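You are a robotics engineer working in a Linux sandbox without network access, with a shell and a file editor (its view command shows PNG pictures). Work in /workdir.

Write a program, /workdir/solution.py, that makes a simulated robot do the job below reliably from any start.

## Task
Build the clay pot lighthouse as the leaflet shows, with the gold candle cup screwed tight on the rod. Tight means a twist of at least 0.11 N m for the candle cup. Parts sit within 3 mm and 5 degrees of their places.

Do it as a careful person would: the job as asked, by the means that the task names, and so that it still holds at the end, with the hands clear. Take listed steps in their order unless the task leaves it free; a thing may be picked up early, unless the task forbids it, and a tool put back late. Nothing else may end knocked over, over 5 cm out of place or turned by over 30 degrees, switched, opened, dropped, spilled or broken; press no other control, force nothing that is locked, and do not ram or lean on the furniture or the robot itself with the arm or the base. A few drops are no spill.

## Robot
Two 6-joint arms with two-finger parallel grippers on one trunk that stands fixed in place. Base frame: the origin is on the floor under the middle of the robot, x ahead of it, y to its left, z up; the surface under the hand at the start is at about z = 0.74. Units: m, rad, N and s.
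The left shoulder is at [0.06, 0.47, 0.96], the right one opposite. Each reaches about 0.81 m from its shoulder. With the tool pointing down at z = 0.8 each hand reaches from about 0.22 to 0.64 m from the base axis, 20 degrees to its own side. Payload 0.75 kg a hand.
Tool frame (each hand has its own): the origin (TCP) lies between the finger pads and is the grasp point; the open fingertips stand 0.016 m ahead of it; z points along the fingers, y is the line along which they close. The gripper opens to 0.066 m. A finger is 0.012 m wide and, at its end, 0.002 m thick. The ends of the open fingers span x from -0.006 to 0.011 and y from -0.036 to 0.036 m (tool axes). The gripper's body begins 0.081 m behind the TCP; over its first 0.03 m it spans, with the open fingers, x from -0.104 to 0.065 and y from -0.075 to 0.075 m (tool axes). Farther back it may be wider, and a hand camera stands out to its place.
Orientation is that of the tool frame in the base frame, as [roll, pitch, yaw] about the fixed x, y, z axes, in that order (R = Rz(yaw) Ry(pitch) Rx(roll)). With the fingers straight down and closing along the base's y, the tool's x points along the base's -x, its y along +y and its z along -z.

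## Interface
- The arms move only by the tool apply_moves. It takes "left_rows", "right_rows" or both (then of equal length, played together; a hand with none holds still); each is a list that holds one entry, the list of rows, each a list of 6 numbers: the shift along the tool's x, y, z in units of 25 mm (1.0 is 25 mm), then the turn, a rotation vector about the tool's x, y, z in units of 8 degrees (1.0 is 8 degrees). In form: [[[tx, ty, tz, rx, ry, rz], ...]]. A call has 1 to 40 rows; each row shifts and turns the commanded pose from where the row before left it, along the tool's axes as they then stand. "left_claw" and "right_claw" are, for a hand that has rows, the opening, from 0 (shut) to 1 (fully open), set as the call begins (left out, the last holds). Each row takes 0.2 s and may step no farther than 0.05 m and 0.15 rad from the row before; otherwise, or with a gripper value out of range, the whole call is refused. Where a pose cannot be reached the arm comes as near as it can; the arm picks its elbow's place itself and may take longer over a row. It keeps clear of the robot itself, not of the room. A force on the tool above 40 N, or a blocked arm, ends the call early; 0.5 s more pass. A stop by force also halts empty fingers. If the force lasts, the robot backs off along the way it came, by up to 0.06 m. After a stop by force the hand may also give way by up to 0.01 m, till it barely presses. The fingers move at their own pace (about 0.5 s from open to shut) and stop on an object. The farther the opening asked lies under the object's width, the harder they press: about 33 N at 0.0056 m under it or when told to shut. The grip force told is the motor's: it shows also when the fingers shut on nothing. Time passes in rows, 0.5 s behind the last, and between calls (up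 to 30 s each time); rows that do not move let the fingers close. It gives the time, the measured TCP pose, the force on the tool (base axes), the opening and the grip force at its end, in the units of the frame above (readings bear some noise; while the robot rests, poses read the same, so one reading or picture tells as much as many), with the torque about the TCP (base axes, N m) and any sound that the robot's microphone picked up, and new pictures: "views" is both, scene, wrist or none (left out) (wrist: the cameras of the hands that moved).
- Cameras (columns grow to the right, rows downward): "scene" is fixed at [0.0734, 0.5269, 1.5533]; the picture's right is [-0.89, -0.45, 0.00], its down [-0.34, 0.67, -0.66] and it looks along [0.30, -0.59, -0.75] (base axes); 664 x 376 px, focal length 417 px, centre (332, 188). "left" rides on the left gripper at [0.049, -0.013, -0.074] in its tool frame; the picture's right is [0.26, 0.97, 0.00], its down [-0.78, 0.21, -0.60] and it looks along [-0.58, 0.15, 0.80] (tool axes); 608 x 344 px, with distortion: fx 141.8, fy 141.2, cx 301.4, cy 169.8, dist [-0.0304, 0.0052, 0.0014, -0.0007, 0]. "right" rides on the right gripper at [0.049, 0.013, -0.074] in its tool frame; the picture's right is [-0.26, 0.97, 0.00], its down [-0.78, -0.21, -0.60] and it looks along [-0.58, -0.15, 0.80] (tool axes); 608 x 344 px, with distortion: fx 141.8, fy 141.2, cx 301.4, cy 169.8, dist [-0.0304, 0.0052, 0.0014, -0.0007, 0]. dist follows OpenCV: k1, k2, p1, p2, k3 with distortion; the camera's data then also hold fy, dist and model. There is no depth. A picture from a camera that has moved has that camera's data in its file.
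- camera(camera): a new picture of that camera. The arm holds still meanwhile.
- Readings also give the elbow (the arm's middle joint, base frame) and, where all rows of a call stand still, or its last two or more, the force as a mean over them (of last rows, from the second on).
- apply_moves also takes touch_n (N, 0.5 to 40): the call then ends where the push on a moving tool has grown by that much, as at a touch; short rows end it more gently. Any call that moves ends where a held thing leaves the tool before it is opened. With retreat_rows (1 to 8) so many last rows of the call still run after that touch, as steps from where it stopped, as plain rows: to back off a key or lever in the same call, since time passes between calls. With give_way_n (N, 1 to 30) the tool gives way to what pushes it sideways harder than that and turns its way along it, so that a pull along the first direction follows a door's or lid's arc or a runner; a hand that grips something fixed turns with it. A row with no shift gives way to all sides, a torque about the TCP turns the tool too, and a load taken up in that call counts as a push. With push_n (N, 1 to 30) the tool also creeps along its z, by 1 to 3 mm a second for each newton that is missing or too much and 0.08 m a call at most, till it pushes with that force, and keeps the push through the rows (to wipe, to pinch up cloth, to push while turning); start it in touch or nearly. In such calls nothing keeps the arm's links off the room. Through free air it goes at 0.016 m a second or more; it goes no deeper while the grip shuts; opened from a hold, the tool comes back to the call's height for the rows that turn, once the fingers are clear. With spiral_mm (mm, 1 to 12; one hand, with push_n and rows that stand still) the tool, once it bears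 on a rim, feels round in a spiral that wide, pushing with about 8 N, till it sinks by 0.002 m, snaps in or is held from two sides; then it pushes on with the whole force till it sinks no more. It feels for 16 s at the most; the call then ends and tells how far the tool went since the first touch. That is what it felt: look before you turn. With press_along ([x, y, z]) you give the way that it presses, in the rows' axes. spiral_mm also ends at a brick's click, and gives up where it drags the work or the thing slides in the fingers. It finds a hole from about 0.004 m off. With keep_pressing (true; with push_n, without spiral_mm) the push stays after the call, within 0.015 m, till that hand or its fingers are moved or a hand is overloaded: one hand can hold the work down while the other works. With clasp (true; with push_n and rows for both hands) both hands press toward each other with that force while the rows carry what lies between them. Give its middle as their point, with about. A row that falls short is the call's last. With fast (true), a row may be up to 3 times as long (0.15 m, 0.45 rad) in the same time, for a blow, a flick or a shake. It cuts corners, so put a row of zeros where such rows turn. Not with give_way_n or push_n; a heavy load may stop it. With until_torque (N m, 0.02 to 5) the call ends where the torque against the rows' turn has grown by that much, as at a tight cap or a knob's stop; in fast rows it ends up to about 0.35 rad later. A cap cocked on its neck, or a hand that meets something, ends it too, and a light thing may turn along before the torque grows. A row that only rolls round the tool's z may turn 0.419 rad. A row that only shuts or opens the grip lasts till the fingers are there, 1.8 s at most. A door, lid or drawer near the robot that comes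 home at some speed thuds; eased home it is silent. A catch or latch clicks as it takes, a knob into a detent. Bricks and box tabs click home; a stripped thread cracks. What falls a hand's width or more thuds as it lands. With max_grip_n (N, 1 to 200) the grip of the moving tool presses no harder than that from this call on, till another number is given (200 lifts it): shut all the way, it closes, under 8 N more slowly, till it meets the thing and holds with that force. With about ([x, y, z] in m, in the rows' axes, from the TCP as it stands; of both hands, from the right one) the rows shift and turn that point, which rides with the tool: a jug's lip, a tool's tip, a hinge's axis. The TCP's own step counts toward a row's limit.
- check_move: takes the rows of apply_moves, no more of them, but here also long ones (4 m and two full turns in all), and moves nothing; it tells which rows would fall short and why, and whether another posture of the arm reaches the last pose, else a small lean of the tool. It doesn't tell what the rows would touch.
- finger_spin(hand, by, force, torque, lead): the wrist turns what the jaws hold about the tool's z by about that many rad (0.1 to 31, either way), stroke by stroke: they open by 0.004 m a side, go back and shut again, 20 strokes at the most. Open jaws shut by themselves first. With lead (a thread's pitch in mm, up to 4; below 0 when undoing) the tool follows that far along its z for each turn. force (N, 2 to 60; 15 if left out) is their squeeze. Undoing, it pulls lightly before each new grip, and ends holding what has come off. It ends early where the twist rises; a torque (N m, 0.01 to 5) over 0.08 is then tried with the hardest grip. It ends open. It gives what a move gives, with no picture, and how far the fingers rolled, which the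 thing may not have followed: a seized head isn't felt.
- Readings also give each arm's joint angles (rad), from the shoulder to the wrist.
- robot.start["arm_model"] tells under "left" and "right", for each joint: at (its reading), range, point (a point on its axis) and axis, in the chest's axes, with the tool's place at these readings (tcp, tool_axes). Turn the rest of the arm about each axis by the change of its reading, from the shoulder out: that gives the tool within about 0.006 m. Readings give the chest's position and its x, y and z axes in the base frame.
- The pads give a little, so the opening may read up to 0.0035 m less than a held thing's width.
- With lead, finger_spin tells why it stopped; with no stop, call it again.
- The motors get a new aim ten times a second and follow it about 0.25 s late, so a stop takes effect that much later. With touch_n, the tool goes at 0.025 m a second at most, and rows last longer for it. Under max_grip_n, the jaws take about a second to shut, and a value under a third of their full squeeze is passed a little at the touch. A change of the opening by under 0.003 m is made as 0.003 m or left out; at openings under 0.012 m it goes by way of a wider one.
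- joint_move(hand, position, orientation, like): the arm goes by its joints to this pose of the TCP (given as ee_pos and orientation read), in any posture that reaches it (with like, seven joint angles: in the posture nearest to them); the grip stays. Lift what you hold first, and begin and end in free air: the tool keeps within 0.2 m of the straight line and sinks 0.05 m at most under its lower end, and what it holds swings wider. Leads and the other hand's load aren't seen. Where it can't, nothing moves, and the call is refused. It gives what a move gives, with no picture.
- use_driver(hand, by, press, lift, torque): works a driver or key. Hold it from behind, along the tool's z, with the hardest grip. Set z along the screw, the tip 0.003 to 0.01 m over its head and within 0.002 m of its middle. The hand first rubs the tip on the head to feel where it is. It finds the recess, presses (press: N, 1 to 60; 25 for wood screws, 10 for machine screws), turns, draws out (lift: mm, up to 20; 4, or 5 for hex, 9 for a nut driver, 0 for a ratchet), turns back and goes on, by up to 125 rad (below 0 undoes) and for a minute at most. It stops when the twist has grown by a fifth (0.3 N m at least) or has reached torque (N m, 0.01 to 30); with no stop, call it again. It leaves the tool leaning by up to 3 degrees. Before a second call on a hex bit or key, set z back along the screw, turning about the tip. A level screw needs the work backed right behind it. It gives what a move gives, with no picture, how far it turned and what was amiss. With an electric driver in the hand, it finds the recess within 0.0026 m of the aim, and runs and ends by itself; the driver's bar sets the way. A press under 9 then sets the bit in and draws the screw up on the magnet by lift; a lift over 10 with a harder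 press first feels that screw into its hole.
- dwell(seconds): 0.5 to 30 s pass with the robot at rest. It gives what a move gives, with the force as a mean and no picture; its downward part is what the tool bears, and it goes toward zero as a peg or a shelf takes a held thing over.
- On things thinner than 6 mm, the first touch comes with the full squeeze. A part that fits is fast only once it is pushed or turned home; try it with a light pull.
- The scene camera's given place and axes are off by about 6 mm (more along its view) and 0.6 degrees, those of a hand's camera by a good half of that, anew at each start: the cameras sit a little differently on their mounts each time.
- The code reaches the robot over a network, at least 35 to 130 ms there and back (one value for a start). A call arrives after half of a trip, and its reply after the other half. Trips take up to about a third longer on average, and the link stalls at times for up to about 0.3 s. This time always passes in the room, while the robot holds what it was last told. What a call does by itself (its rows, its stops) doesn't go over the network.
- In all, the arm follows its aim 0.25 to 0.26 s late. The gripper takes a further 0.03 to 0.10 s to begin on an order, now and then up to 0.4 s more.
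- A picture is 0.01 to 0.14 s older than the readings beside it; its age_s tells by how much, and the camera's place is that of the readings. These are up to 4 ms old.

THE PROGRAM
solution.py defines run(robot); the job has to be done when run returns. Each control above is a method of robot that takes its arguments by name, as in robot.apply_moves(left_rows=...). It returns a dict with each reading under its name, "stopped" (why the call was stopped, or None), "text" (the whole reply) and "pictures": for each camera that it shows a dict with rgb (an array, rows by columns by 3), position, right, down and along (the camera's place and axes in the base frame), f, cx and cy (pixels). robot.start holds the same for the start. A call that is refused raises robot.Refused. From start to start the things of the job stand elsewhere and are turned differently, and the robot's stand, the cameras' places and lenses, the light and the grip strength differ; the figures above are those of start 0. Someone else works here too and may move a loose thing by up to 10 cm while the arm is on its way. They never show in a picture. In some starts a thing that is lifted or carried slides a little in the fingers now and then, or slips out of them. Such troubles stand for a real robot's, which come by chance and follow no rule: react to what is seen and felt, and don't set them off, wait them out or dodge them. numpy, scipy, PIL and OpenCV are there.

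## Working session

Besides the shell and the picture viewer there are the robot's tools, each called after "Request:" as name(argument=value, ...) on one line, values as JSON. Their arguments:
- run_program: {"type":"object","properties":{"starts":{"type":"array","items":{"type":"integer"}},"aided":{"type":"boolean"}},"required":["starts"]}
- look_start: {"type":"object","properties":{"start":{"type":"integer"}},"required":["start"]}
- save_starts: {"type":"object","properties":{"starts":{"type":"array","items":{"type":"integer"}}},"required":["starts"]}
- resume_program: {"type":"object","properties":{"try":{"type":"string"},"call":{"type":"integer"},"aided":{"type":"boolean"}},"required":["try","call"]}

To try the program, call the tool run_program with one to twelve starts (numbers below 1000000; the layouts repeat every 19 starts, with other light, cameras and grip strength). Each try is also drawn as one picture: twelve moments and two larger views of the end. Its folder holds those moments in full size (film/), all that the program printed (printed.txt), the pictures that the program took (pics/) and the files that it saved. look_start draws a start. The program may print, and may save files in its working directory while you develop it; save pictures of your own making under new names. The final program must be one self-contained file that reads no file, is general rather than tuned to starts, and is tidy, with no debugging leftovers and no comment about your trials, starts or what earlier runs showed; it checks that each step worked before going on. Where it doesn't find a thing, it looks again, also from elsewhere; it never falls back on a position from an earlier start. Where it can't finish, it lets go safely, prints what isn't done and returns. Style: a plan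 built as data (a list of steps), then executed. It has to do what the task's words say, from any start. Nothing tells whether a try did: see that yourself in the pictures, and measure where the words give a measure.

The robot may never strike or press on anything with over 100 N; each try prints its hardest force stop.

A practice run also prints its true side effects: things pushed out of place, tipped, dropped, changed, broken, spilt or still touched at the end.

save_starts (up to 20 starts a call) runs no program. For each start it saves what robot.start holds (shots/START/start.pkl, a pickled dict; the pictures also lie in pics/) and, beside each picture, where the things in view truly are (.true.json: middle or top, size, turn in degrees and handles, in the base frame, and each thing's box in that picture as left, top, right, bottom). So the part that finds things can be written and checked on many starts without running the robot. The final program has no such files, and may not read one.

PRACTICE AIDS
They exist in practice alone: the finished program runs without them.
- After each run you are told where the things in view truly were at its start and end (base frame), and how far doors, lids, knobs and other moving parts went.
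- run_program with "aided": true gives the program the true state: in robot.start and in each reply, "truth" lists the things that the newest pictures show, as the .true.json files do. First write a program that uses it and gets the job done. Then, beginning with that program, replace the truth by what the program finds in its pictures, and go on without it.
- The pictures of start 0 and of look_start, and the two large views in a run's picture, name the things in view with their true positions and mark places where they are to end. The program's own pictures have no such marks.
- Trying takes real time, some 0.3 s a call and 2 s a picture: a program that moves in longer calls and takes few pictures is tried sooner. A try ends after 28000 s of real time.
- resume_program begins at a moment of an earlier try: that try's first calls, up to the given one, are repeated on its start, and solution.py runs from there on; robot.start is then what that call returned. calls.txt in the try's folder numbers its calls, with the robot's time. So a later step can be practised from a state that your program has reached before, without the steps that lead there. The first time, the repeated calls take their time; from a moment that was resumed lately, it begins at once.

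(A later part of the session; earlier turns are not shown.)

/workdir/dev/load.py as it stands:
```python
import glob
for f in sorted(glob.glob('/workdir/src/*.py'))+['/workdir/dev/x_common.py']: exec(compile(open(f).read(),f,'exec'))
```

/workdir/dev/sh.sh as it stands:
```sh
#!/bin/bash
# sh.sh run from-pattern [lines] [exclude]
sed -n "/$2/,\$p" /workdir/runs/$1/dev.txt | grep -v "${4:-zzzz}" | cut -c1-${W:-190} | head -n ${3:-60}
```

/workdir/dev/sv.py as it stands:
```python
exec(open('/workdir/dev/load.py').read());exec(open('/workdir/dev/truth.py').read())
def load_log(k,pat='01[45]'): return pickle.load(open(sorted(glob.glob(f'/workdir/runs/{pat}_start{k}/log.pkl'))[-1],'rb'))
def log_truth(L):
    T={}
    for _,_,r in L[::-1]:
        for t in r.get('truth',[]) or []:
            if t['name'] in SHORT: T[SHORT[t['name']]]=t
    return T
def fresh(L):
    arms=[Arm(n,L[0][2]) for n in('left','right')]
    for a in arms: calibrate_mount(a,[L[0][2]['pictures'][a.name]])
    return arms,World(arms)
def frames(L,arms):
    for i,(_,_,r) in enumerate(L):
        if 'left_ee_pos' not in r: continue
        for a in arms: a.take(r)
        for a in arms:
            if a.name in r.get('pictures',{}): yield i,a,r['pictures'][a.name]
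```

```bash
cd /workdir && cat src/e_search.py; sed -n 250,256p src/i_build.py; cat dev/x_dev.py dev/x_common.py tmp/opt.py dev/mk.sh
```

```text
# ---------------------------------------------------------------- finding things

WORK_AREA = np.array([[0.19, -0.62], [0.74, 0.62]])
KERNEL = np.ones((3, 3), np.uint8)
FAIR_MARK = 1.15


def on_level(origin, rays, height):
    return origin + rays * ((height - origin[2]) / np.minimum(rays[..., 2:], -1e-3))


def in_work_area(points):
    return np.all((points[..., :2] > WORK_AREA[0]) & (points[..., :2] < WORK_AREA[1]), -1)


def floor_votes(view):
    """Points at the board's height, each with a vote: for where it is green, against where it is light."""
    rows, cols = np.mgrid[2:view.mask.shape[0]:4, 2:view.mask.shape[1]:4].reshape(2, -1)
    green = view.painted("green")[0][rows, cols]
    rays = view.rays(np.c_[cols, rows])
    keep = (view.mask[rows, cols] == 0) & (green | (view.level[rows, cols] > 150)) & (rays[:, 2] < -0.45)
    return np.c_[on_level(view.pose.p, rays[keep], BOARD_TOP), np.where(green[keep], 1.0, -1.0)]


def fit_board(votes, cell=4 * MM):
    """Lays the stretch of board before the leaflet where it holds most green and least else."""
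    size = np.round(np.array([BOARD_HALF[0] + LEAFLET_FOOT, 2 * BOARD_HALF[1]]) / cell).astype(int)
    edges = [np.arange(0, 0.9, cell), np.arange(-0.8, 0.8, cell)]
    best, board = 0, None
    for yaw in np.arange(-15, 15.1, 1) * DEG:
        turned = votes[:, :3] @ rot_z(yaw)
        total = cv2.integral(np.histogram2d(turned[:, 0], turned[:, 1], edges, weights=votes[:, 3])[0])
        total = total[size[0]:] - total[:-size[0]]
        total = total[:, size[1]:] - total[:, :-size[1]]
        if total.max() > best:
            best, (i, j) = total.max(), np.unravel_index(total.argmax(), total.shape)
            board = Pose(rot_z(yaw) @ [edges[0][i] + BOARD_HALF[0], edges[1][j] + BOARD_HALF[1], BOARD_TOP], rot_z(yaw))
    if board is None:
        raise Halt("the green board is not in sight")
    return board


def leaflet_mask(world, view):
    ends = np.linspace([LEAFLET_FOOT + 0.005, 0, 0], LEAFLET_TOP, 8)
    face = world.board(np.vstack([ends + [0, y, 0] for y in np.linspace(-LEAFLET_HALF, LEAFLET_HALF, 9)]))
    face = face[view.depth(face) > 0.03]
    return view.silhouette(face) if len(face) > 2 else 0


def berths(world, view, thing, ray):
    """Where on a ray a thing's middle can be: over the board or the table or, if it was upset, on the tower."""
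    points, low = [], on_level(view.pose.p, ray, BOARD_TOP + 0.015)
    behind_leaflet = world.board.inverse()(low)[0] > LEAFLET_FOOT + 0.03 and world.ground(low)[1] < -0.05
    if ray[2] < -0.4 and in_work_area(low) and not behind_leaflet:
        points.append(low)
    if thing.upset and thing is not world.base and world.base.pose is not None:
        level = ray * [1, 1, 0]
        high = view.pose.p + ray * ((world.base.where().p - view.pose.p) @ level) / (level @ level)
        if distances(high, world.base.where().p) < 0.03 and BOARD_TOP + 0.035 < high[2] < world.top() + 0.04:
            points.append(high)
    return points


def patches(world, view, thing, hidden):
    """Convex masks of the patches of a thing's colour that have about its size, each with its middle."""
    found = []
    for mask in view.painted(thing.shape.paint):
        mask = cv2.morphologyEx((mask & (hidden == 0)).astype(np.uint8), cv2.MORPH_OPEN, KERNEL)
        for contour in cv2.findContours(mask, cv2.RETR_EXTERNAL, cv2.CHAIN_APPROX_SIMPLE)[0]:
            hull = cv2.convexHull(contour)
            if cv2.contourArea(hull) < 40 or cv2.contourArea(contour) < 0.3 * cv2.contourArea(hull):
                continue
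            patch = cv2.fillConvexPoly(np.zeros_like(mask), hull, 1)
            ray = view.rays(centroid(patch))[0]
            if angle(ray, view.pose.axis) > 62 * DEG or any(overlap(patch, other, hidden) > 0.9 for other, _ in found):
                continue
            for point in berths(world, view, thing, ray):
                usual = view.silhouette(upright(point - 0.015 * UP)(thing.shape.body)).sum()
                if 0.3 * usual < patch.sum() < 2.4 * usual:
                    found.append((patch, point))
    return found


def centroid(mask):
    moments = cv2.moments(mask, True)
    return np.array([moments["m10"], moments["m01"]]) / max(moments["m00"], 1)


def overlap(a, b, hidden):
    """Intersection over union of two masks, where the view is free."""
    free = hidden == 0
    return np.count_nonzero(a & b & free) / max(np.count_nonzero((a | b) & free), 1)


def resting_axes(world, thing, p):
    """The axes with which a thing can rest at a place, each with a mark for how unusual it is."""
    def tilted(tilts, ways, odd):
        return [(np.cos(tilt) * UP + np.sin(tilt) * way, odd) for tilt in tilts for way in ways]

    axes, ways = [(UP, 0)], [heading(a) for a in np.arange(12) * np.pi / 6]
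    if world.on_edge(thing.shape, p):
        axes += tilted(np.array([13, 24, 38, 52]) * DEG, [world.ground(p)[2]], 0.02)
    if thing.upset:
        axes += [(-UP, 0.1)] * (thing.name not in ("tube", "base"))
        axes += tilted(thing.shape.side_tilts, ways, 0.06) + tilted([17 * DEG, 36 * DEG], ways[::2], 0.08)
    return axes


def guess_pose(view, shape, axis, point, floor, patch, hidden):
    """The pose with that axis whose silhouette is centred on a patch: on the floor, or else as far off as the point."""
    pose, middle = upright([0, 0, 0], axis), centroid(patch)
    body = pose(shape.body)

    def behind(pixel):
        ray = view.rays(pixel)[0]
        if floor is None:
            return view.pose.p + ray * length(point - view.pose.p)
        return on_level(view.pose.p, ray, floor - body[:, 2].min() + body[:, 2].mean())

    pose = pose.shifted(behind(middle) - body.mean(0))
    shown = view.silhouette(pose(shape.body)) & (hidden == 0)
    return pose.shifted(behind(middle) - behind(centroid(shown))) if shown.any() else pose


def search(world, view, thing):
    """Looks for a loose thing anywhere in a view. Gives the poses found, each behind its mark, the best first."""
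    shape = thing.shape
    own = world.tower() if thing is world.base else [thing]
    others = [other for other in world.known() if other not in own and not other.missed]
    hidden = view.mask | leaflet_mask(world, view)
    for other in others:
        if other.shape.paint == shape.paint:
            hidden = hidden | cv2.dilate(view.silhouette(world.seen_pose(view, other)(other.shape.body)), KERNEL)
    guesses = []
    for patch, point in patches(world, view, thing, hidden):
        floor = world.ground(point)[0] if point[2] < BOARD_TOP + 0.02 else None
        doubt = 0
        if shape.paint == "dark":
            knob = np.count_nonzero(view.painted("yellow")[1] & patch) > 0.015 * patch.sum()
            doubt = 0.25 * (knob != (thing.name == "roof"))
        poses = [(guess_pose(view, shape, axis, point, floor, patch, hidden), odd)
                 for axis, odd in resting_axes(world, thing, point)]
        if thing.pose is not None and not thing.missed:
            poses.append((thing.pose, 0))
        for pose, odd in poses:
            fit = overlap(view.silhouette(pose(shape.body)), patch, hidden)
            guesses.append((fit - odd / 2 - doubt, odd, doubt, pose, patch))
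    found = []
    for _, odd, doubt, pose, patch in sorted(guesses, key=lambda guess: -guess[0])[:10]:
        blockers = [(other.shape, world.seen_pose(view, other)) for other in others
                    if length(other.middle() - pose.p) < 0.25]
        cov = spread([8 * MM, 8 * MM, 4 * MM], (9 if thing.upset else 6 if odd else 2) * DEG)
        start = best_shift(view, shape, pose, spread(3 * MM, 1 * DEG), blockers)
        sighting = fit_outline(view, shape, start, pose, cov, blockers)
        if sighting and sighting.support > 0.6 and not any(clash(thing, sighting.pose, other) for other in others):
            outline = view.silhouette(sighting.pose(shape.body))
            shown = np.count_nonzero(outline & (hidden == 0)) / max(outline.sum(), 1)
            mark = overlap(outline, patch, hidden) + sighting.detail - odd - doubt - 2 * max(0, 0.8 - shown)
            found.append((mark, sighting.pose))
    return sorted((entry for entry in found if entry[0] > FAIR_MARK), key=lambda entry: -entry[0])


def clash(thing, pose, other):
    """Whether a thing at that pose would take the place of another."""
    body = pose(thing.shape.body)
    if other.holder or other.built or other.name == "base" and thing.upset and body[:, 2].min() > BOARD_TOP + 0.011:
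        return False
    apart = body.mean(0) - other.where()(other.shape.body).mean(0)
    return length(apart[:2]) < 0.6 * (thing.shape.radius + other.shape.radius)


def track(world, view, thing):
    """Follows a thing in a view, also where it has shifted or was moved. Tells whether it was seen."""
    share = world.in_view(view, thing)
    if share < 0.15:
        return False
    if world.accept(view, thing, world.sight(view, thing)):
        return True
    if share < (0.3 if thing.holder else 0.6):
        return False
    shift, turn = (4 * MM, 6 * DEG) if thing.holder else (np.array([6, 6, 0.5]) * MM, 0.2 * DEG)
    sighting = world.sight(view, thing, spread(shift, turn))
    if sighting and sighting.support > 0.75:
        world.loosen(world.tower() if thing in world.tower() and not thing.holder else [thing], shift, turn)
        if world.accept(view, thing, sighting):
            return True
    thing.missed += 1
    if thing.holder or thing.built or thing is world.base and len(world.tower()) > 1:
        return False
    return refind(world, view, thing, FAIR_MARK + 0.2)


def refind(world, view, thing, least=FAIR_MARK):
    """Enters a loose thing anew where a view shows it best. Tells whether it does."""
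    found = search(world, view, thing)
    if not found or found[0][0] < least:
        return False
    world.lay(thing, found[0][1], 0.01)
    return world.accept(view, thing, world.sight(view, thing))


def map_out(world, shots):
    """Enters the board and the missing things from shots, each an arm, its picture and the readings of both arms."""
    now = [(arm.q, arm.width) for arm in world.arms]

    def views():
        for eye, picture, readings in shots:
            for arm, reading in zip(world.arms, readings):
                arm.q, arm.width = reading
            yield world.open_view(picture, eye)
        for arm, reading in zip(world.arms, now):
            arm.q, arm.width = reading

    if world.board is None:
        world.board = fit_board(np.vstack([floor_votes(view) for view in views()]))
    wanted = [thing for thing in world.things.values() if thing.pose is None and not thing.built]
    found = [(mark, thing, pose) for view in views() for thing in wanted for mark, pose in search(world, view, thing)]
    backed = [(mark + 0.1 * sum(min(m - FAIR_MARK, 0.4) for m, t, p in found if t is thing and length(p.p - pose.p) < 0.035),
               thing, pose) for mark, thing, pose in found]
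    for _, thing, pose in sorted(backed, key=lambda entry: -entry[0]):
        if thing.pose is None and not any(clash(thing, pose, other) for other in world.known()):
            world.lay(thing, pose, 0.015)
    for view in views():
        for thing in sorted(world.known(), key=lambda thing: angle(thing.middle() - view.pose.p, view.pose.axis)):
            if world.in_view(view, thing) > 0.4:
                world.accept(view, thing, world.sight(view, thing))
    if len(wanted) == len(world.things):
        world.board = fit_board(np.vstack([floor_votes(view) for view in views()]))
            self.set_down(thing, spot)

    def fetch(self, thing, stands):
        """Ends with the thing in a hand that can take it through the stands, if need be by way of a free spot."""
        for _ in range(8):
            planner = Planner(self.world, thing)
            if thing.holder:


# ======== development wrapper
import base64, zlib, traceback, sys, builtins
_LOG=[]
def print(*a,**k):
    t=' '.join(map(str,a));_LOG.append(t)
    if t.startswith(('!!','Not done','The light','Trace')): builtins.print(t)
_Builder=Builder
def short(v): return '['+' '.join('%.1f'%x for x in v)+']'
class DevBuilder(_Builder):
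    rec=[]
    def n(s): return len(s.driver.robot.log)-1
    def look(s,arms,things=None):
        global track
        notes=[];real=track
        def spy(w,v,t):
            sg=[];acc=w.accept
            def a2(v,t,g):
                ok=acc(v,t,g);sg.append(('+' if ok else '-')+('%.2f'%g.support if g else ''));return ok
            w.accept=a2
            try: r=real(w,v,t)
            finally: del w.accept
            if sg: notes.append(f'{v.arm.name[0]}:{t.name[:3]}'+''.join(sg))
            return r
        track=spy
        try: seen=_Builder.look(s,arms,things)
        finally: track=real
        W=s.world;T=s.driver.robot.T
        print(f'   look {s.n()} {sys._getframe(1).f_code.co_name}',' '.join(notes))
        for t in W.known():
            if t.holder and t.name in T:
                d=(t.middle()-W.base.middle())*1e3 if W.base.pose else np.zeros(3);tr=(np.array(T[t.name]['centre'])-T['base']['centre'])*1e3
                print(f'      {t.name} vs base est {short(d)} true {short(tr)} tilt {angle(t.where().axis,UP)/DEG:.1f}/{T[t.name]["tilt"]} inhand {short(t.pose.p*1e3)} {short(t.pose.axis*57.3)} w {t.holder.width}')
        for name,v in s.views.items():
            s.rec.append((s.n(),name,'',(v.pose.p,v.pose.R),{t.name:(W.seen_pose(v,t).p,t.where().R) for t in W.known()},np.packbits(v.mask)))
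        return seen
    def pick(s,t,way):
        print(f'  pick {t.name} {way.arm.name} lean {angle(way.grasp.axis,-UP)/DEG:.0f} turn {(way.azimuth-way.arm.bearing(t.pose.p))/DEG:.0f} score {way.score:.2f} @{s.n()}');return _Builder.pick(s,t,way)
    def set_down(s,t,spot):
        print(f'  set_down {t.name} {spot} @{s.n()}');return _Builder.set_down(s,t,spot)
    def __init__(s,robot):
        _Builder.__init__(s,robot);D=s.driver;dip,trim=D.dip,D.trim
        def dip2(arm,point,h,f):
            p0=point();r=dip(arm,point,h,f);print(f'   dip {r} moved {short((point()-p0)*1e3)} left {(point()[2]-h)*1e3:.1f} @{s.n()}');return r
        play=D.play
        def play2(arm,cs,**k):
            play(arm,cs,**k)
            if sys._getframe(1).f_code.co_name=='stroke':
                if arm.twist>.09 and D.robot.T: D.pictures([s.world.other(arm)]);s.line(arm,'t')
                s.tw.append('%.0f'%(arm.twist*100))
        def trim2(arm,point,goal,*a):
            n=s.n();loc=arm.true_pose().inverse()(point);trim(arm,point,goal,*a)
            if s.n()>n: print(f'    trim {s.n()-n}x {short((goal-point)*1e3)} -> {short((goal-arm.true_pose()(loc))*1e3)}')
        D.dip,D.play,D.trim=dip2,play2,trim2
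    def line(s,arm,tag):
        T=s.driver.robot.T;W=s.world;cup=s.things['cup']
        print('    turn',tag,'@%d'%s.n(),'q6 %.2f'%(arm.q[5]*arm.sign),'M %.2f'%arm.twist,'w',arm.width,'tip',short((arm.flange()([0,0,.016])-W.base.pose.p)*1e3),'tilt %.1f'%(angle(arm.flange().axis,-UP)/DEG),'est %.1f'%((cup.pose.p-W.base.pose.p)[2]*1e3),
          *(('| rel',(T['cup']['yaw']-T['base']['yaw'])%360,T['cup']['foot_top_z'][0],'base',T['base']['yaw'],T['base']['centre'][:2],T['base']['tilt']) if T else ()))
    def stroke(s,arm,*a):
        s.tw=[];r=_Builder.stroke(s,arm,*a);print('    twists',' '.join(s.tw));s.line(arm,'end');return r
    def is_seated(s,fit,w):
        t,b=s.things[fit.part],s.world.base;tie=s.world.tie;o=[]
        def note(): o.append(short((t.middle()-b.point(fit.seat*MM+t.shape.height/2))*1e3)+' tilt %.1f'%(angle(t.pose.axis,b.pose.axis)/DEG))
        s.world.tie=lambda *a:(note(),tie(*a));r=_Builder.is_seated(s,fit,w);del s.world.tie;note();T=s.driver.robot.T
        print(f'  seated {r} {t.name} {o[0]} upset {t.upset}',*((short((np.array(T[t.name]['centre'])-T['base']['centre'])*1e3),T[t.name]['tilt']) if t.name in T else ()));return r
    def release(s,t):
        print(f'   release {t.name} foot {(t.point(0)[2]-BOARD_TOP)*1e3:.1f} true',s.driver.robot.T.get(t.name,{}).get('foot_top_z'),f'@{s.n()}');return _Builder.release(s,t)
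    def report(s):
        T=s.driver.robot.T
        print('  truth',' '.join(f"{n}{short((np.array(T[n]['centre'])-T['base']['centre'])[:2]*1e3)}z{(T[n]['foot_top_z'][0]-.749)*1e3:.0f}t{T[n]['tilt']}" for n,t in s.things.items() if n in T and t.built),'| err',' '.join(f"{n[:3]}{length(t.middle()-T[n]['centre'])*1e3:.0f}" if t.pose else n+':none' for n,t in s.things.items() if n in T))
    def dump(s):
        W=s.world;P=lambda p:None if p is None else (p.p,p.R)
        return dict(cov=W.cov,board=P(W.board),arms=[(a.flaws,P(a.mount),P(a.aim),a.slack,a.shoulder) for a in s.arms],things={n:(P(t.pose),t.holder and t.holder.name,t.seat,t.upset) for n,t in s.things.items()},T=s.driver.robot.T,tight=s.tight)
def restore(robot,st):
    start=dict(robot.start);pic=dict(position=[0,0,0],right=[1,0,0],down=[0,1,0],along=[0,0,1])
    start['pictures']={'left':pic,'right':pic};start['arm_model']={n:{'point':[0,a[4]-np.array(start['chest position'])]} for n,a in zip(('left','right'),st['arms'])}
    robot.start=start;b=DevBuilder(robot);W=b.world;P=lambda p:None if p is None else Pose(*p);W.cov=st['cov'];W.board=P(st['board']);robot.T.update(st['T'])
    for a,(f,m,aim,l,_) in zip(b.arms,st['arms']): a.flaws,a.mount,a.aim,a.slack=f,P(m),P(aim),float(np.sum(l))
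    for n,(p,h,bu,u) in st['things'].items():
        t=W.things[n];t.pose,t.seat,t.upset=P(p),bu,u;t.holder=next((a for a in b.arms if a.name==h),None)
    b.tight=st['tight'];return b
_run=run
def run(robot):
    spy=Spy(robot);first=0;states={}
    key='%.1f'%robot.start['clock']
    if key in globals().get('STATES',{}):
        first,st,exp=pickle.loads(zlib.decompress(base64.b64decode(STATES[key])));b=restore(spy,st)
    else: b=DevBuilder(spy);exp=None
    try:
        pickle.dump(b.dump(),open('first.pkl','wb'))
        if exp: return globals()[exp](b)
        global Builder
        Builder=lambda robot:b
        for number,(title,action,*arguments) in enumerate(list(PLAN)):
            def step(b,*a,number=number,title=title,name=action.__name__):
                if number>globals().get('LAST',99): return
                n=b.n();st=pickle.dumps(b.dump());k=len(_LOG);print(f'== {number} {title} @{n} t={spy.log[-1][2]["clock"]}')
                try: getattr(b,name)(*a)
                except Halt as e: print(f'!! {title}: {e} @{b.n()}');states.setdefault(number,(n,st));raise
                except Exception: print(traceback.format_exc());raise
                if b.n()==n: del _LOG[k:]
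                else: states.setdefault(number,(n,st));b.report()
            PLAN[number]=(title,step,*arguments)
        _run(spy)
    except Exception: print(traceback.format_exc())
    finally:
        open('dev.txt','w').write('\n'.join(_LOG)+'\n');spy.save();pickle.dump(b.rec,open('views.pkl','wb'));pickle.dump(states,open('states.pkl','wb'))


# ======== development helpers
import pickle, time
np.set_printoptions(precision=3,suppress=True,linewidth=220)
SHORT={'lighthouse base':'base','large red pot':'red','medium white pot':'white','small blue pot':'blue','gallery saucer':'saucer','battery candle':'candle','lantern tube':'tube','lighthouse roof':'roof','candle cup':'cup','lighthouse project board':'board','lighthouse leaflet':'leaf'}
class Spy:
    def __init__(s,robot):
        s.r=robot;s.start=robot.start;s.Refused=robot.Refused;s.log=[('start',{},robot.start)];s.T={};s.note(robot.start);s.f=open('stream.pkl','wb')
    def note(s,r):
        for t in r.get('truth',[]) or []:
            if t['name'] in SHORT: s.T[SHORT[t['name']]]=t
    def __getattr__(s,k):
        def f(**kw):
            r=getattr(s.r,k)(**kw);pickle.dump((k,kw,dict(r)),s.f);s.log.append((k,None,{'clock':r['clock']}));s.note(r)
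            x={a:b for a,b in r.items() if not any(w in a for w in('_ee_pos','orientation','contact_force','moment','width','grasp_force','joint','elbow','chest','truth','pictures','text','clock','mean force','taken','stops so far','allow a turn')) and b}
            if x: print('   #',len(s.log)-1,k,x)
            return r
        return f
    def save(s):
        import os
        s.f.close();f=open('stream.pkl','rb');pickle.dump(s.log[:1]+[pickle.load(f) for _ in s.log[1:]],open('log.pkl','wb'));os.remove('stream.pkl')
def overlay(world,view,k=3,names=None):
    im=cv2.resize(view.raw[:,:,::-1].astype('u1'),None,fx=k,fy=k,interpolation=cv2.INTER_CUBIC)
    cs,_=cv2.findContours(cv2.resize(view.mask,None,fx=k,fy=k,interpolation=cv2.INTER_NEAREST),cv2.RETR_LIST,cv2.CHAIN_APPROX_SIMPLE);cv2.drawContours(im,cs,-1,(255,255,0),1)
    for t in world.known():
        if names and t.name not in names: continue
        if angle(t.middle()-view.pose.p,view.pose.axis)>75*DEG: continue
        P,T,S=visible_outline(view,t.shape,world.seen_pose(view,t),world.blockers(view,t))
        for p,s in zip((view.project(P)+.5)*k-.5,S): cv2.circle(im,(int(round(p[0])),int(round(p[1]))),1 if k>2 else 0,(255,0,255) if s else (0,255,0),-1)
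    return im
ATTEMPTS=4
#!/bin/bash
# usage: mk.sh extra files -> solution.py
cd /workdir; cat src/*.py "$@" > solution.py; python3 -m py_compile solution.py && wc -l solution.py
```

```bash
cd /workdir && ls runs | tail -14; for r in 38 39 44; do echo "#### $r"; dev/sh.sh 025_$r "== 1 " 40 "look|trim" | cut -c1-220; done
```

```text
024_start8
024_start9
025_start38
025_start39
025_start40
025_start41
025_start42
025_start44
025_start45
025_start50
025_start52
025_start54
025_start55
025_start56
#### 38
#### 39
#### 44sed: can't read /workdir/runs/025_38/dev.txt: No such file or directory
sed: can't read /workdir/runs/025_39/dev.txt: No such file or directory
sed: can't read /workdir/runs/025_44/dev.txt: No such file or directory
```

```bash
cd /workdir && cat dev/sh.sh; for r in 38 39 44; do echo "#### $r"; dev/sh.sh 025_start$r "== 1 " 34 "look|trim" | cut -c1-200; done
```

```text
#!/bin/bash
# sh.sh run from-pattern [lines] [exclude]
sed -n "/$2/,\$p" /workdir/runs/$1/dev.txt | grep -v "${4:-zzzz}" | cut -c1-${W:-190} | head -n ${3:-60}
#### 38
== 1 set up the base @20 t=27.5
  pick base right lean 20 turn 0 score 1.86 @20
   look 25 approach r:blu+1.00 r:bas+0.94 r:red+0.99 r:tub+0.93
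    trim 4x [1.1 0.3 2.0] -> [-0.3 0.4 2.7]
   look 31 pick r:blu+1.00 r:bas+0.88 r:red+0.96 r:cup+0.95 r:tub+0.92
    trim 2x [0.7 1.3 1.8] -> [-0.8 -0.7 0.2]
   look 35 pick r:bas+0.86
   look 40 check_hold r:bas+0.91 r:blu+1.00 r:red+0.94 r:tub+0.94
      base vs base est [0.0 0.0 0.0] true [0.0 0.0 0.0] tilt 3.1/3 inhand [43.7 0.5 119.2] [-21.0 -0.8 -53.3] w 0.0056
  set_down base [ 0.416 -0.088  0.749] @40
   # 41 apply_moves {'stopped': 'stopped in row 5 (right hand): the force on the tool passed its limit at 40 N (the readings are from after the stop); the commanded pose is now the measured 
!! set up the base: stopped in row 5 (right hand): the force on the tool passed its limit at 40 N (the readings are from after the stop); the commanded pose is now the measured one @41
Could not set up the base: stopped in row 5 (right hand): the force on the tool passed its limit at 40 N (the readings are from after the stop); the commanded pose is now the measured one
== 1 set up the base @44 t=71.8
  set_down base [ 0.416 -0.088  0.749] @44
   # 45 apply_moves {'stopped': 'stopped in row 5 (right hand): the arm was blocked; the commanded pose is now the measured one', 'stopped in row 5 (right hand)': 'the arm was blocked; the c
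!! set up the base: stopped in row 5 (right hand): the arm was blocked; the commanded pose is now the measured one @45
Could not set up the base: stopped in row 5 (right hand): the arm was blocked; the commanded pose is now the measured one
== 1 set up the base @48 t=76.5
  set_down base [ 0.416 -0.088  0.749] @48
   look 51 check_hold r:bas-0.93+0.90 r:red+1.00 r:tub+0.99 r:can+0.89 r:sau+0.91 r:roo+0.93
      base vs base est [0.0 0.0 0.0] true [0.0 0.0 0.0] tilt 3.6/6 inhand [32.3 0.3 122.3] [-17.3 -0.8 -54.6] w 0.0056
   look 53 check_hold r:bas+0.92 r:can+0.95 r:tub+1.00 r:roo+0.94 r:sau+0.80
      base vs base est [0.0 0.0 0.0] true [0.0 0.0 0.0] tilt 0.3/2 inhand [32.2 0.3 122.7] [-16.6 -0.8 -54.8] w 0.0056
   dip False moved [2.9 1.3 -0.3] left 0.2 @58
   release base foot -0.3 true [0.749, 0.91] @58
   look 62 set_down r:bas+0.88 r:can+0.87 r:tub+0.98 r:roo+0.93 r:sau+0.84
  truth  | err bas4 red3 whi6 blu4 sau8 cup3 can3 tub3 roo5
== 2 put on the red pot @62 t=97.2
  pick red left lean 36 turn 90 score 1.50 @62
   look 67 approach l:cup+0.82 l:blu+0.99 l:red+0.91
    trim 3x [2.3 -2.7 2.1] -> [0.5 -0.1 -0.3]
   look 72 pick l:cup+0.92 l:red+0.98 l:blu+1.00
    trim 3x [3.1 -2.9 2.2] -> [1.1 -0.4 0.8]
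#### 39
== 1 set up the base @20 t=27.8
  pick base left lean 20 turn 0 score 1.94 @20
   look 25 approach l:roo+0.91 l:bas+0.94 l:blu+1.00 l:red+0.91
    trim 3x [1.5 -1.1 4.6] -> [-0.7 0.1 1.0]
   look 30 pick l:bas+0.91 l:roo+0.97 l:blu+0.95 l:red+0.91
    trim 3x [0.9 -1.0 3.3] -> [-0.4 0.2 -0.9]
   look 35 pick l:bas+0.87
   look 40 check_hold l:bas+0.82 l:roo+0.91 l:blu+1.00 l:red+0.83
      base vs base est [0.0 0.0 0.0] true [0.0 0.0 0.0] tilt 1.3/1 inhand [41.3 0.1 119.9] [-18.9 -0.9 -54.1] w 0.0054
  set_down base [ 0.328 -0.032  0.749] @40
   # 41 apply_moves {'stopped': 'stopped in row 6 (left hand): the arm was blocked; the commanded pose is now the measured one', 'stopped in row 6 (left hand)': 'the arm was blocked; the com
!! set up the base: stopped in row 6 (left hand): the arm was blocked; the commanded pose is now the measured one @41
Could not set up the base: stopped in row 6 (left hand): the arm was blocked; the commanded pose is now the measured one
== 1 set up the base @44 t=69.5
  set_down base [ 0.32  -0.024  0.749] @44
   look 47 check_hold l:bas+0.89 l:blu+0.89 l:red+0.96
      base vs base est [0.0 0.0 0.0] true [0.0 0.0 0.0] tilt 0.3/2 inhand [39.8 -0.0 120.3] [-18.0 -0.6 -54.4] w 0.0054
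   look 49 check_hold l:bas+0.83
      base vs base est [0.0 0.0 0.0] true [0.0 0.0 0.0] tilt 1.1/2 inhand [39.8 -0.1 120.4] [-18.0 -0.5 -54.4] w 0.0054
   dip True moved [0.0 0.0 0.0] left -0.9 @50
   release base foot -1.4 true [0.749, 0.91] @50
   look 54 set_down l:roo+0.89 l:blu+1.00 l:bas+0.79 l:red+0.98
  truth  | err bas3 red0 whi0 blu1 sau2 cup1 can3 tub1 roo1
== 2 put on the red pot @54 t=84.4
  pick red left lean 25 turn -50 score 1.71 @54
   look 57 approach l:roo+0.68 l:blu+1.00 l:red+0.90 l:bas+0.84 l:whi+0.81
    trim 2x [3.4 -1.0 4.6] -> [-0.3 0.3 0.2]
   look 61 pick l:roo+0.85 l:red+0.93 l:blu+1.00 l:whi+0.88
    trim 7x [-1.6 -0.8 1.5] -> [-0.5 -0.9 -0.4]
   look 70 pick l:red+0.98
    trim 1x [-0.2 -1.0 -0.2] -> [-0.1 -0.5 -0.5]
   look 74 check_hold l:red+0.99 l:roo+0.65 l:bas+0.86 l:whi+0.86
      red vs base est [188.7 189.8 15.3] true [190.0 188.0 15.0] tilt 0.9/0 inhand [21.2 0.0 57.6] [-24.8 -0.3 -51.7] w 0.0486
   look 79 watch r:bas+0.90 r:whi+0.77 r:red+1.00 r:blu+0.99 r:roo+0.87
#### 44
== 1 set up the base @20 t=27.4
  pick base right lean 15 turn 0 score 2.00 @20
   look 25 approach r:cup+0.74 r:blu+0.98 r:bas+0.89 r:whi+0.85 r:tub+0.97
   look 27 pick r:cup+0.68 r:bas+0.86 r:blu+0.93 r:whi+0.72 r:tub+0.98
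    trim 3x [1.3 1.2 2.6] -> [-0.7 -0.9 -0.9]
   look 32 pick r:bas+0.81
   look 36 check_hold r:bas+0.87 r:cup+0.83 r:blu+0.92 r:whi+0.85 r:tub+0.97
      base vs base est [0.0 0.0 0.0] true [0.0 0.0 0.0] tilt 1.4/1 inhand [30.3 0.4 122.2] [-12.8 -0.6 -55.9] w 0.0056
  set_down base [ 0.368 -0.056  0.749] @36
   # 37 apply_moves {'stopped': 'stopped in row 7 (right hand): the force on the tool passed its limit at 40 N (the readings are from after the stop); the commanded pose is now the measured 
!! set up the base: stopped in row 7 (right hand): the force on the tool passed its limit at 40 N (the readings are from after the stop); the commanded pose is now the measured one @37
Could not set up the base: stopped in row 7 (right hand): the force on the tool passed its limit at 40 N (the readings are from after the stop); the commanded pose is now the measured one
== 1 set up the base @40 t=67.4
  set_down base [ 0.376 -0.064  0.749] @40
   look 43 check_hold r:bas+0.87 r:whi+0.70
      base vs base est [0.0 0.0 0.0] true [0.0 0.0 0.0] tilt 0.5/3 inhand [28.9 0.5 122.7] [-11.0 -1.3 -56.2] w 0.0056
   look 45 check_hold r:bas+0.86 r:whi+0.86
      base vs base est [0.0 0.0 0.0] true [0.0 0.0 0.0] tilt 0.9/4 inhand [29.0 0.4 123.1] [-10.6 -1.0 -56.3] w 0.0056
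   dip True moved [0.0 0.0 0.0] left -0.7 @46
   release base foot -1.2 true [0.749, 0.91] @46
   look 50 set_down r:blu+0.93 r:cup+0.73 r:red+1.00 r:bas+0.89 r:whi+0.79
  truth  | err bas6 red8 whi5 blu6 sau5 cup8 can5 tub8 roo5
== 2 put on the red pot @50 t=82.4
  pick red left lean 25 turn 70 score 1.71 @50
   look 55 approach l:red+0.99 l:cup+0.84
    trim 1x [2.3 -0.6 1.0] -> [-0.2 -0.1 0.8]
   look 58 pick l:red+0.96 l:cup+0.63
    trim 1x [3.5 -0.4 0.4] -> [0.2 0.3 0.1]
   look 61 pick l:red+0.98
   look 64 check_hold l:red+0.97 l:cup+0.83
      red vs base est [183.4 275.4 12.4] true [185.0 274.0 13.0] tilt 13.5/13 inhand [21.5 0.3 57.7] [-24.6 -0.5 -51.7] w 0.0485
   look 69 watch r:blu+1.00 r:bas-0.16+0.84 r:red+0.99 r:whi+0.92
      red vs base est [-11.9 83.6 134.1] true [-11.0 82.0 133.0] tilt 0.4/1 inhand [21.3 0.4 57.5] [-24.3 -0.6 -51.9] w 0.0485
!! put on the red pot: the tower has moved @69
```

```bash
cd /workdir && cat dev/calls.py; python3 dev/calls.py 025_start38 right 36 58 base; python3 dev/calls.py 025_start44 right 33 46 base
```

```text
import pickle,sys,numpy as np
exec(open('/workdir/dev/load.py').read())
L=pickle.load(open(f'/workdir/runs/{sys.argv[1]}/log.pkl','rb'));side=sys.argv[2];a,b=map(int,sys.argv[3:5])
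arm=Arm(side,L[0][2])
for i in range(a,b+1):
    k,kw,r=L[i];arm.take(r);rows=kw.get(side+'_rows',[[]])[0]
    T={t['name'][-4:]:(t['centre'],t['tilt']) for t in r.get('truth',[]) or [] if any(w in t['name'] for w in sys.argv[5:])}
    print(i,k[:5],len(rows),'q',np.round(arm.q,3),'p',r[side+'_ee_pos'],'F',r[side+'_contact_force'],'w',arm.width,(r['stopped'] or '')[:50],T or '')
    if r['stopped']: print(np.round(rows,2))
36 apply 5 q [ 0.85   0.804  0.982 -0.049  0.995 -0.062] p [0.4765, -0.0087, 0.8743] F [4.9, 5.9, 0.8] w 0.0056  {'base': ([0.48, -0.008, 0.83], 0)}
37 apply 14 q [ 0.845  0.807  0.697 -0.037  1.325 -0.073] p [0.4764, -0.0117, 0.9542] F [-9.8, -9.6, -8.4] w 0.0056  {'base': ([0.478, -0.011, 0.909], 3)}
38 apply 4 q [ 0.848  0.807  0.672 -0.044  1.344 -0.069] p [0.4764, -0.0111, 0.9619] F [7.4, 9.0, -5.4] w 0.0056  {'base': ([0.478, -0.01, 0.917], 2)}
39 apply 3 q [ 0.847  0.804  0.704 -0.038  1.323 -0.064] p [0.4751, -0.0117, 0.9537] F [16.0, 17.8, -2.6] w 0.0056  {'base': ([0.476, -0.011, 0.909], 3)}
40 apply 1 q [ 0.847  0.803  0.705 -0.038  1.323 -0.064] p [0.475, -0.0118, 0.9538] F [16.3, 18.1, -3.6] w 0.0056  {'base': ([0.476, -0.011, 0.909], 3)}
41 apply 17 q [ 0.846  0.795  0.852 -0.048  1.267 -0.057] p [0.4651, -0.0264, 0.9104] F [-8.3, -11.0, -7.2] w 0.0056 stopped in row 5 (right hand): the force on the to {'base': ([0.464, -0.029, 0.865], 7)}
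[[ 0.22 -0.02  0.33  0.03  0.11  0.01]
 [ 0.15 -0.02 -0.16  0.01 -0.03  0.  ]
 [ 0.17 -0.02 -0.15  0.01 -0.02  0.  ]
 [ 0.19 -0.01 -0.15  0.01 -0.02 -0.  ]
 [ 0.21 -0.01 -0.14  0.01 -0.02 -0.  ]
 [ 0.22 -0.   -0.14  0.01 -0.02 -0.  ]
 [ 0.24 -0.01 -0.14  0.01 -0.02 -0.  ]
 [ 0.26 -0.   -0.13  0.01 -0.02 -0.  ]
 [ 0.28 -0.   -0.13  0.01 -0.02 -0.  ]
 [ 0.29  0.   -0.12  0.01 -0.02 -0.  ]
 [ 0.3   0.   -0.12  0.01 -0.02 -0.  ]
 [ 0.32  0.   -0.12  0.01 -0.02 -0.01]
 [ 0.34  0.01 -0.12  0.01 -0.02 -0.01]
 [ 0.36  0.01 -0.11  0.01 -0.02 -0.01]
 [ 0.22  0.01 -0.06  0.   -0.01 -0.  ]
 [ 0.1   0.   -0.03  0.   -0.01 -0.  ]
 [ 0.04  0.   -0.01  0.   -0.   -0.  ]]
42 apply 0 q [ 0.845  0.794  0.85  -0.047  1.267 -0.057] p [0.4654, -0.0263, 0.9114] F [-6.3, -7.3, -6.1] w 0.0056  {'base': ([0.464, -0.029, 0.866], 7)}
43 apply 0 q [ 0.845  0.794  0.85  -0.047  1.267 -0.057] p [0.4655, -0.0263, 0.9113] F [-6.0, -6.5, -5.5] w 0.0056  {'base': ([0.464, -0.029, 0.866], 7)}
44 joint 0 q [ 0.845  0.793  0.852 -0.047  1.267 -0.058] p [0.4653, -0.0267, 0.9112] F [4.4, 5.2, -4.7] w 0.0056  {'base': ([0.464, -0.029, 0.866], 7)}
45 apply 14 q [ 0.845  0.765  1.001 -0.052  1.205 -0.053] p [0.4518, -0.0428, 0.8804] F [-7.8, -9.9, -6.6] w 0.0056 stopped in row 5 (right hand): the arm was blocked {'base': ([0.451, -0.046, 0.835], 6)}
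[[-0.1  -0.06 -0.54  0.04 -0.16  0.02]
 [ 0.15 -0.02 -0.33  0.01 -0.09 -0.  ]
 [ 0.17 -0.09 -0.31  0.02 -0.08  0.02]
 [ 0.18 -0.01 -0.3   0.01 -0.08 -0.  ]
 [ 0.2  -0.01 -0.3   0.01 -0.08 -0.  ]
 [ 0.22 -0.01 -0.29  0.01 -0.08 -0.  ]
 [ 0.24 -0.   -0.28  0.01 -0.08 -0.  ]
 [ 0.25 -0.   -0.28  0.01 -0.08 -0.  ]
 [ 0.27 -0.   -0.27  0.01 -0.08 -0.  ]
 [ 0.29  0.   -0.26  0.01 -0.08 -0.  ]
 [ 0.3   0.   -0.26  0.01 -0.08 -0.  ]
 [ 0.19  0.   -0.15  0.01 -0.05 -0.  ]
 [ 0.09  0.   -0.07  0.   -0.02 -0.  ]
 [ 0.04  0.   -0.03  0.   -0.01 -0.  ]]
46 apply 0 q [ 0.845  0.765  1.    -0.052  1.205 -0.053] p [0.4518, -0.0427, 0.8803] F [-5.7, -6.4, -4.6] w 0.0056  {'base': ([0.451, -0.046, 0.835], 6)}
47 apply 0 q [ 0.845  0.765  1.    -0.052  1.205 -0.053] p [0.4519, -0.0427, 0.8803] F [-6.2, -6.6, -3.9] w 0.0056  {'base': ([0.451, -0.046, 0.835], 6)}
48 joint 0 q [ 0.845  0.765  1.001 -0.052  1.204 -0.053] p [0.4518, -0.0428, 0.8802] F [7.3, 7.4, -3.5] w 0.0056  {'base': ([0.451, -0.046, 0.835], 6)}
49 apply 13 q [ 0.839  0.322  1.477 -0.061  0.989 -0.051] p [0.4105, -0.0947, 0.9705] F [7.9, 9.2, -4.8] w 0.0056  {'base': ([0.415, -0.091, 0.926], 6)}
50 joint 0 q [ 0.839  0.322  1.477 -0.061  0.989 -0.051] p [0.4105, -0.0948, 0.9706] F [7.7, 7.5, -4.8] w 0.0056  {'base': ([0.415, -0.091, 0.926], 6)}
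51 apply 1 q [ 0.839  0.32   1.48  -0.062  0.986 -0.05 ] p [0.4104, -0.0949, 0.9707] F [5.8, 8.8, -4.5] w 0.0056  {'base': ([0.415, -0.092, 0.926], 6)}
52 apply 12 q [ 0.843  0.444  1.574 -0.066  0.841 -0.041] p [0.4063, -0.0963, 0.8835] F [0.6, 0.6, -2.0] w 0.0056  {'base': ([0.409, -0.096, 0.839], 2)}
53 apply 1 q [ 0.843  0.446  1.576 -0.066  0.837 -0.042] p [0.406, -0.0962, 0.8823] F [-0.4, -1.2, -2.4] w 0.0056  {'base': ([0.409, -0.097, 0.837], 2)}
54 apply 7 q [ 0.84   0.475  1.554 -0.057  0.83  -0.048] p [0.4102, -0.0918, 0.8748] F [-6.3, -7.5, -0.3] w 0.0056  {'base': ([0.412, -0.093, 0.83], 0)}
55 apply 3 q [ 0.839  0.476  1.555 -0.056  0.824 -0.049] p [0.4111, -0.0913, 0.8745] F [-2.4, -3.3, 1.1] w 0.0056  {'base': ([0.413, -0.092, 0.83], 0)}
56 apply 3 q [ 0.838  0.478  1.551 -0.058  0.824 -0.05 ] p [0.4121, -0.091, 0.8745] F [-6.1, -6.5, 0.5] w 0.0056  {'base': ([0.414, -0.092, 0.83], 0)}
57 apply 3 q [ 0.838  0.479  1.551 -0.057  0.824 -0.051] p [0.4123, -0.091, 0.8744] F [-6.2, -8.7, 3.2] w 0.0056  {'base': ([0.414, -0.092, 0.83], 0)}
58 apply 3 q [ 0.838  0.479  1.55  -0.057  0.824 -0.051] p [0.4124, -0.0909, 0.8744] F [-6.7, -7.4, 5.4] w 0.0056  {'base': ([0.414, -0.092, 0.83], 0)}
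33 apply 5 q [ 0.769  0.726  1.112  0.005  1.043 -0.021] p [0.4796, -0.063, 0.8719] F [8.7, 8.5, 0.1] w 0.0056  {'base': ([0.481, -0.059, 0.83], 0)}
34 apply 14 q [ 0.77   0.706  0.859  0.013  1.348 -0.03 ] p [0.4786, -0.0608, 0.9565] F [-9.6, -9.7, -7.9] w 0.0056  {'base': ([0.48, -0.059, 0.914], 1)}
35 apply 3 q [ 0.769  0.705  0.843  0.015  1.36  -0.022] p [0.4791, -0.0603, 0.9621] F [7.2, 8.3, -4.6] w 0.0056  {'base': ([0.48, -0.058, 0.92], 1)}
36 apply 1 q [ 0.769  0.705  0.842  0.016  1.361 -0.022] p [0.4792, -0.0603, 0.9623] F [6.8, 6.6, -4.2] w 0.0056  {'base': ([0.48, -0.058, 0.92], 1)}
37 apply 11 q [ 0.838  0.7    1.051  0.006  1.291 -0.02 ] p [0.4298, -0.0574, 0.8981] F [-7.7, -7.7, -6.5] w 0.0056 stopped in row 7 (right hand): the force on the to {'base': ([0.427, -0.059, 0.856], 8)}
[[ 0.25  0.1   0.5   0.02  0.21 -0.05]
 [ 0.25  0.45 -0.12 -0.03  0.02 -0.14]
 [ 0.27  0.45 -0.1  -0.03  0.02 -0.14]
 [ 0.28  0.44 -0.1  -0.03  0.02 -0.14]
 [ 0.3   0.44 -0.1  -0.03  0.02 -0.14]
 [ 0.32  0.43 -0.09 -0.03  0.02 -0.14]
 [ 0.33  0.42 -0.08 -0.03  0.02 -0.14]
 [ 0.34  0.42 -0.08 -0.03  0.02 -0.14]
 [ 0.21  0.25 -0.04 -0.02  0.01 -0.09]
 [ 0.1   0.12 -0.02 -0.01  0.01 -0.04]
 [ 0.04  0.05 -0.01 -0.    0.   -0.02]]
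38 apply 0 q [ 0.837  0.701  1.048  0.006  1.293 -0.021] p [0.4303, -0.0575, 0.8986] F [-8.1, -8.3, -6.9] w 0.0056  {'base': ([0.428, -0.059, 0.857], 8)}
39 apply 0 q [ 0.837  0.702  1.046  0.006  1.294 -0.021] p [0.4306, -0.0575, 0.8989] F [-6.8, -7.3, -7.0] w 0.0056  {'base': ([0.428, -0.059, 0.857], 8)}
40 joint 0 q [ 0.837  0.702  1.049  0.006  1.291 -0.021] p [0.4305, -0.0576, 0.8978] F [1.8, 2.3, -3.2] w 0.0056  {'base': ([0.428, -0.059, 0.856], 8)}
41 apply 9 q [ 0.907  0.462  1.279 -0.     1.22  -0.023] p [0.3796, -0.0616, 0.9542] F [8.5, 9.7, -3.7] w 0.0056  {'base': ([0.38, -0.061, 0.912], 3)}
42 joint 0 q [ 0.907  0.462  1.28  -0.     1.22  -0.023] p [0.3795, -0.0616, 0.9543] F [7.9, 10.6, -5.2] w 0.0056  {'base': ([0.38, -0.061, 0.912], 3)}
43 apply 1 q [ 0.907  0.461  1.28  -0.     1.22  -0.023] p [0.3794, -0.0616, 0.9544] F [8.4, 9.3, -5.0] w 0.0056  {'base': ([0.38, -0.061, 0.912], 3)}
44 apply 10 q [ 0.913  0.548  1.39  -0.009  1.041 -0.013] p [0.379, -0.06, 0.8798] F [1.6, 0.9, -2.3] w 0.0056  {'base': ([0.378, -0.06, 0.838], 4)}
45 apply 1 q [ 0.913  0.548  1.392 -0.009  1.04  -0.014] p [0.3789, -0.0601, 0.8795] F [1.7, 1.8, -2.6] w 0.0056  {'base': ([0.378, -0.06, 0.837], 4)}
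46 apply 6 q [ 0.909  0.559  1.4   -0.004  1.019 -0.01 ] p [0.3801, -0.0605, 0.8717] F [-3.3, -3.7, 9.4] w 0.0056  {'base': ([0.38, -0.058, 0.83], 0)}
```

```bash
cd /workdir && cp -r src tmp/src_v5 && cat dev/ed.py dev/t_plan.py dev/mock.py | head -120
```

```text
def edit(path,*pairs):
    s=open(path).read()
    for a,b in pairs:
        if isinstance(a,tuple):
            i=s.index(a[0]);j=s.index(a[1],i) if a[1] else len(s);s=s[:i]+b+s[j:]
        else:
            assert s.count(a)==1,(path,a,s.count(a));s=s.replace(a,b)
    open(path,'w').write(s)
exec(open('/workdir/dev/sv.py').read())
import sys
SEATS=dict(red=(20,161.5),white=(68,161.5),blue=(108,161.5),saucer=(148,161.5),cup=(151,161.5),candle=(166,174.3),tube=(151,199),roof=(202.4,212.2))
for k in map(int,sys.argv[1:]):
    L=load_log(k);T=log_truth(L);arms,W=fresh(L);t0=time.time()
    b=T['board'];W.board=Pose(np.array([*b['centre'][:2],BOARD_TOP]),rot_z((b['yaw']+90)*DEG))
    for n,t in W.things.items():
        c=np.array(T[n]['centre']);ti=T[n]['tilt']*DEG;ax=np.cos(ti)*UP+np.sin(ti)*W.ground(c)[2]
        W.put(t,upright(c-ax*t.shape.height/2,ax) if ti else upright([*c[:2],T[n]['foot_top_z'][0]]),spread(1*MM,1*DEG))
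    o=f'{k}:'
    if min(distances(W.base.pose.p,a.shoulder) for a in arms)>UPRIGHT_REACH:
        site=choose_site(W);o+=f' move {length(site-W.base.pose.p):.2f}'
        for t,l in crowding(W,site).items():
            if l>0:
                P=Planner(W,t);s,pick,spot=P.relay(P.picks(t.pose),shunned=[site]);o+=f' clear {t.name} {s:.1f}';t.pose=upright(spot)
        P=Planner(W,W.base);s,pick=P.transfer(P.picks(W.base.pose),pick_stands(W.base,upright(site)));o+=f' {s:.1f}';W.base.pose=upright(site)
    o+=' d'+str(np.array([distances(W.base.pose.p,a.shoulder) for a in arms]))
    for n,(seat,top) in SEATS.items():
        t=W.things[n];P=Planner(W,t);st=[upright(W.base.point(h*MM)) for h in(seat,top+25)];uo=n=='cup'
        s,pick=P.transfer(P.picks(t.pose,uo),st)
        f=lambda p:f'{p.arm.name[0]}{angle(p.grasp.axis,-UP)/DEG:.0f}/{(p.azimuth-p.arm.bearing(t.pose.p))/DEG:.0f}' if p else '-'
        o+=f' {n[:3]} {f(pick)} {s:.1f}'
        if s<1.0:
            s,pick,spot=P.relay(P.picks(t.pose),st,uo);o+=f'[R {f(pick)} {s:.1f}]'
        t.pose=st[0];t.built=True
    print(o,f'{time.time()-t0:.0f}s',flush=True)
# runs solution.py against a perfect blind robot: only to catch coding errors
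import sys,os,pickle,copy
os.makedirs('/workdir/tmp/mock',exist_ok=True);os.chdir('/workdir/tmp/mock')
exec(compile(open('/workdir/solution.py').read(),'solution.py','exec'))
k=int(sys.argv[1]);import glob
L=pickle.load(open(sorted(glob.glob(f'/workdir/runs/01[45]_start{k}/log.pkl'))[-1],'rb'))
TT={}
for _,_,r in L[::-1]:
    for t in r.get('truth',[]) or []:
        if t['name'] in SHORT: TT[SHORT[t['name']]]=t
class Mock:
    Refused=ValueError
    def __init__(s):
        s.start=L[0][2];s.P={n:read_pose(s.start,n) for n in('left','right')};s.w={'left':.066,'right':.066}
    def reply(s):
        r=dict(s.start)
        for n in s.P: r[n+'_ee_pos']=s.P[n].p;r[n+'_orientation']=Rotation.from_matrix(s.P[n].R).as_euler('xyz');r[n+'_width']=s.w[n]
        del r['arm_model'];r['left_moment']=r['right_moment']=[0,0,.3];r['stopped']=None;r['truth']=[]
        return r
    def apply_moves(s,**k):
        for n in s.P:
            for row in k.get(n+'_rows',[[]])[0]:
                s.P[n]=s.P[n]@Pose(np.array(row[:3])*.025,rot(np.array(row[3:])*8*DEG))
            if n+'_claw' in k: s.w[n]=k[n+'_claw']*.066 or GRIPS[CUR[0]].width*MM
        return s.reply()
    def __getattr__(s,k): return lambda **kw:s.reply()
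CUR=['cup']
Arm.lag=lambda s,q,w:np.zeros(6)
def track(w,v,t): return True
def refind(*a): return True
def calibrate_mount(*a): pass
def map_out(W,shots):
    b=TT['board'];W.board=Pose(np.array([*b['centre'][:2],BOARD_TOP]),rot_z((b['yaw']+90)*DEG))
    for n,t in W.things.items():
        c=np.array(TT[n]['centre']);ti=TT[n]['tilt']*DEG;ax=np.cos(ti)*UP+np.sin(ti)*W.ground(c)[2]
        if t.pose is None: W.put(t,upright(c-ax*t.shape.height/2,ax) if ti else upright([*c[:2],TT[n]['foot_top_z'][0]]),spread(1*MM,1*DEG))
_p=_Builder.pick
def pick(s,t,w): CUR[0]=t.name;return _p(s,t,w)
_Builder.pick=pick
Spy.save=lambda s:None
_st=_Builder.stroke
def stroke(s,a,c,h): _st(s,a,c,h+0.006);s.turned+=40;return True
_Builder.stroke=stroke
run(Mock())
builtins.print(open('dev.txt').read())
```

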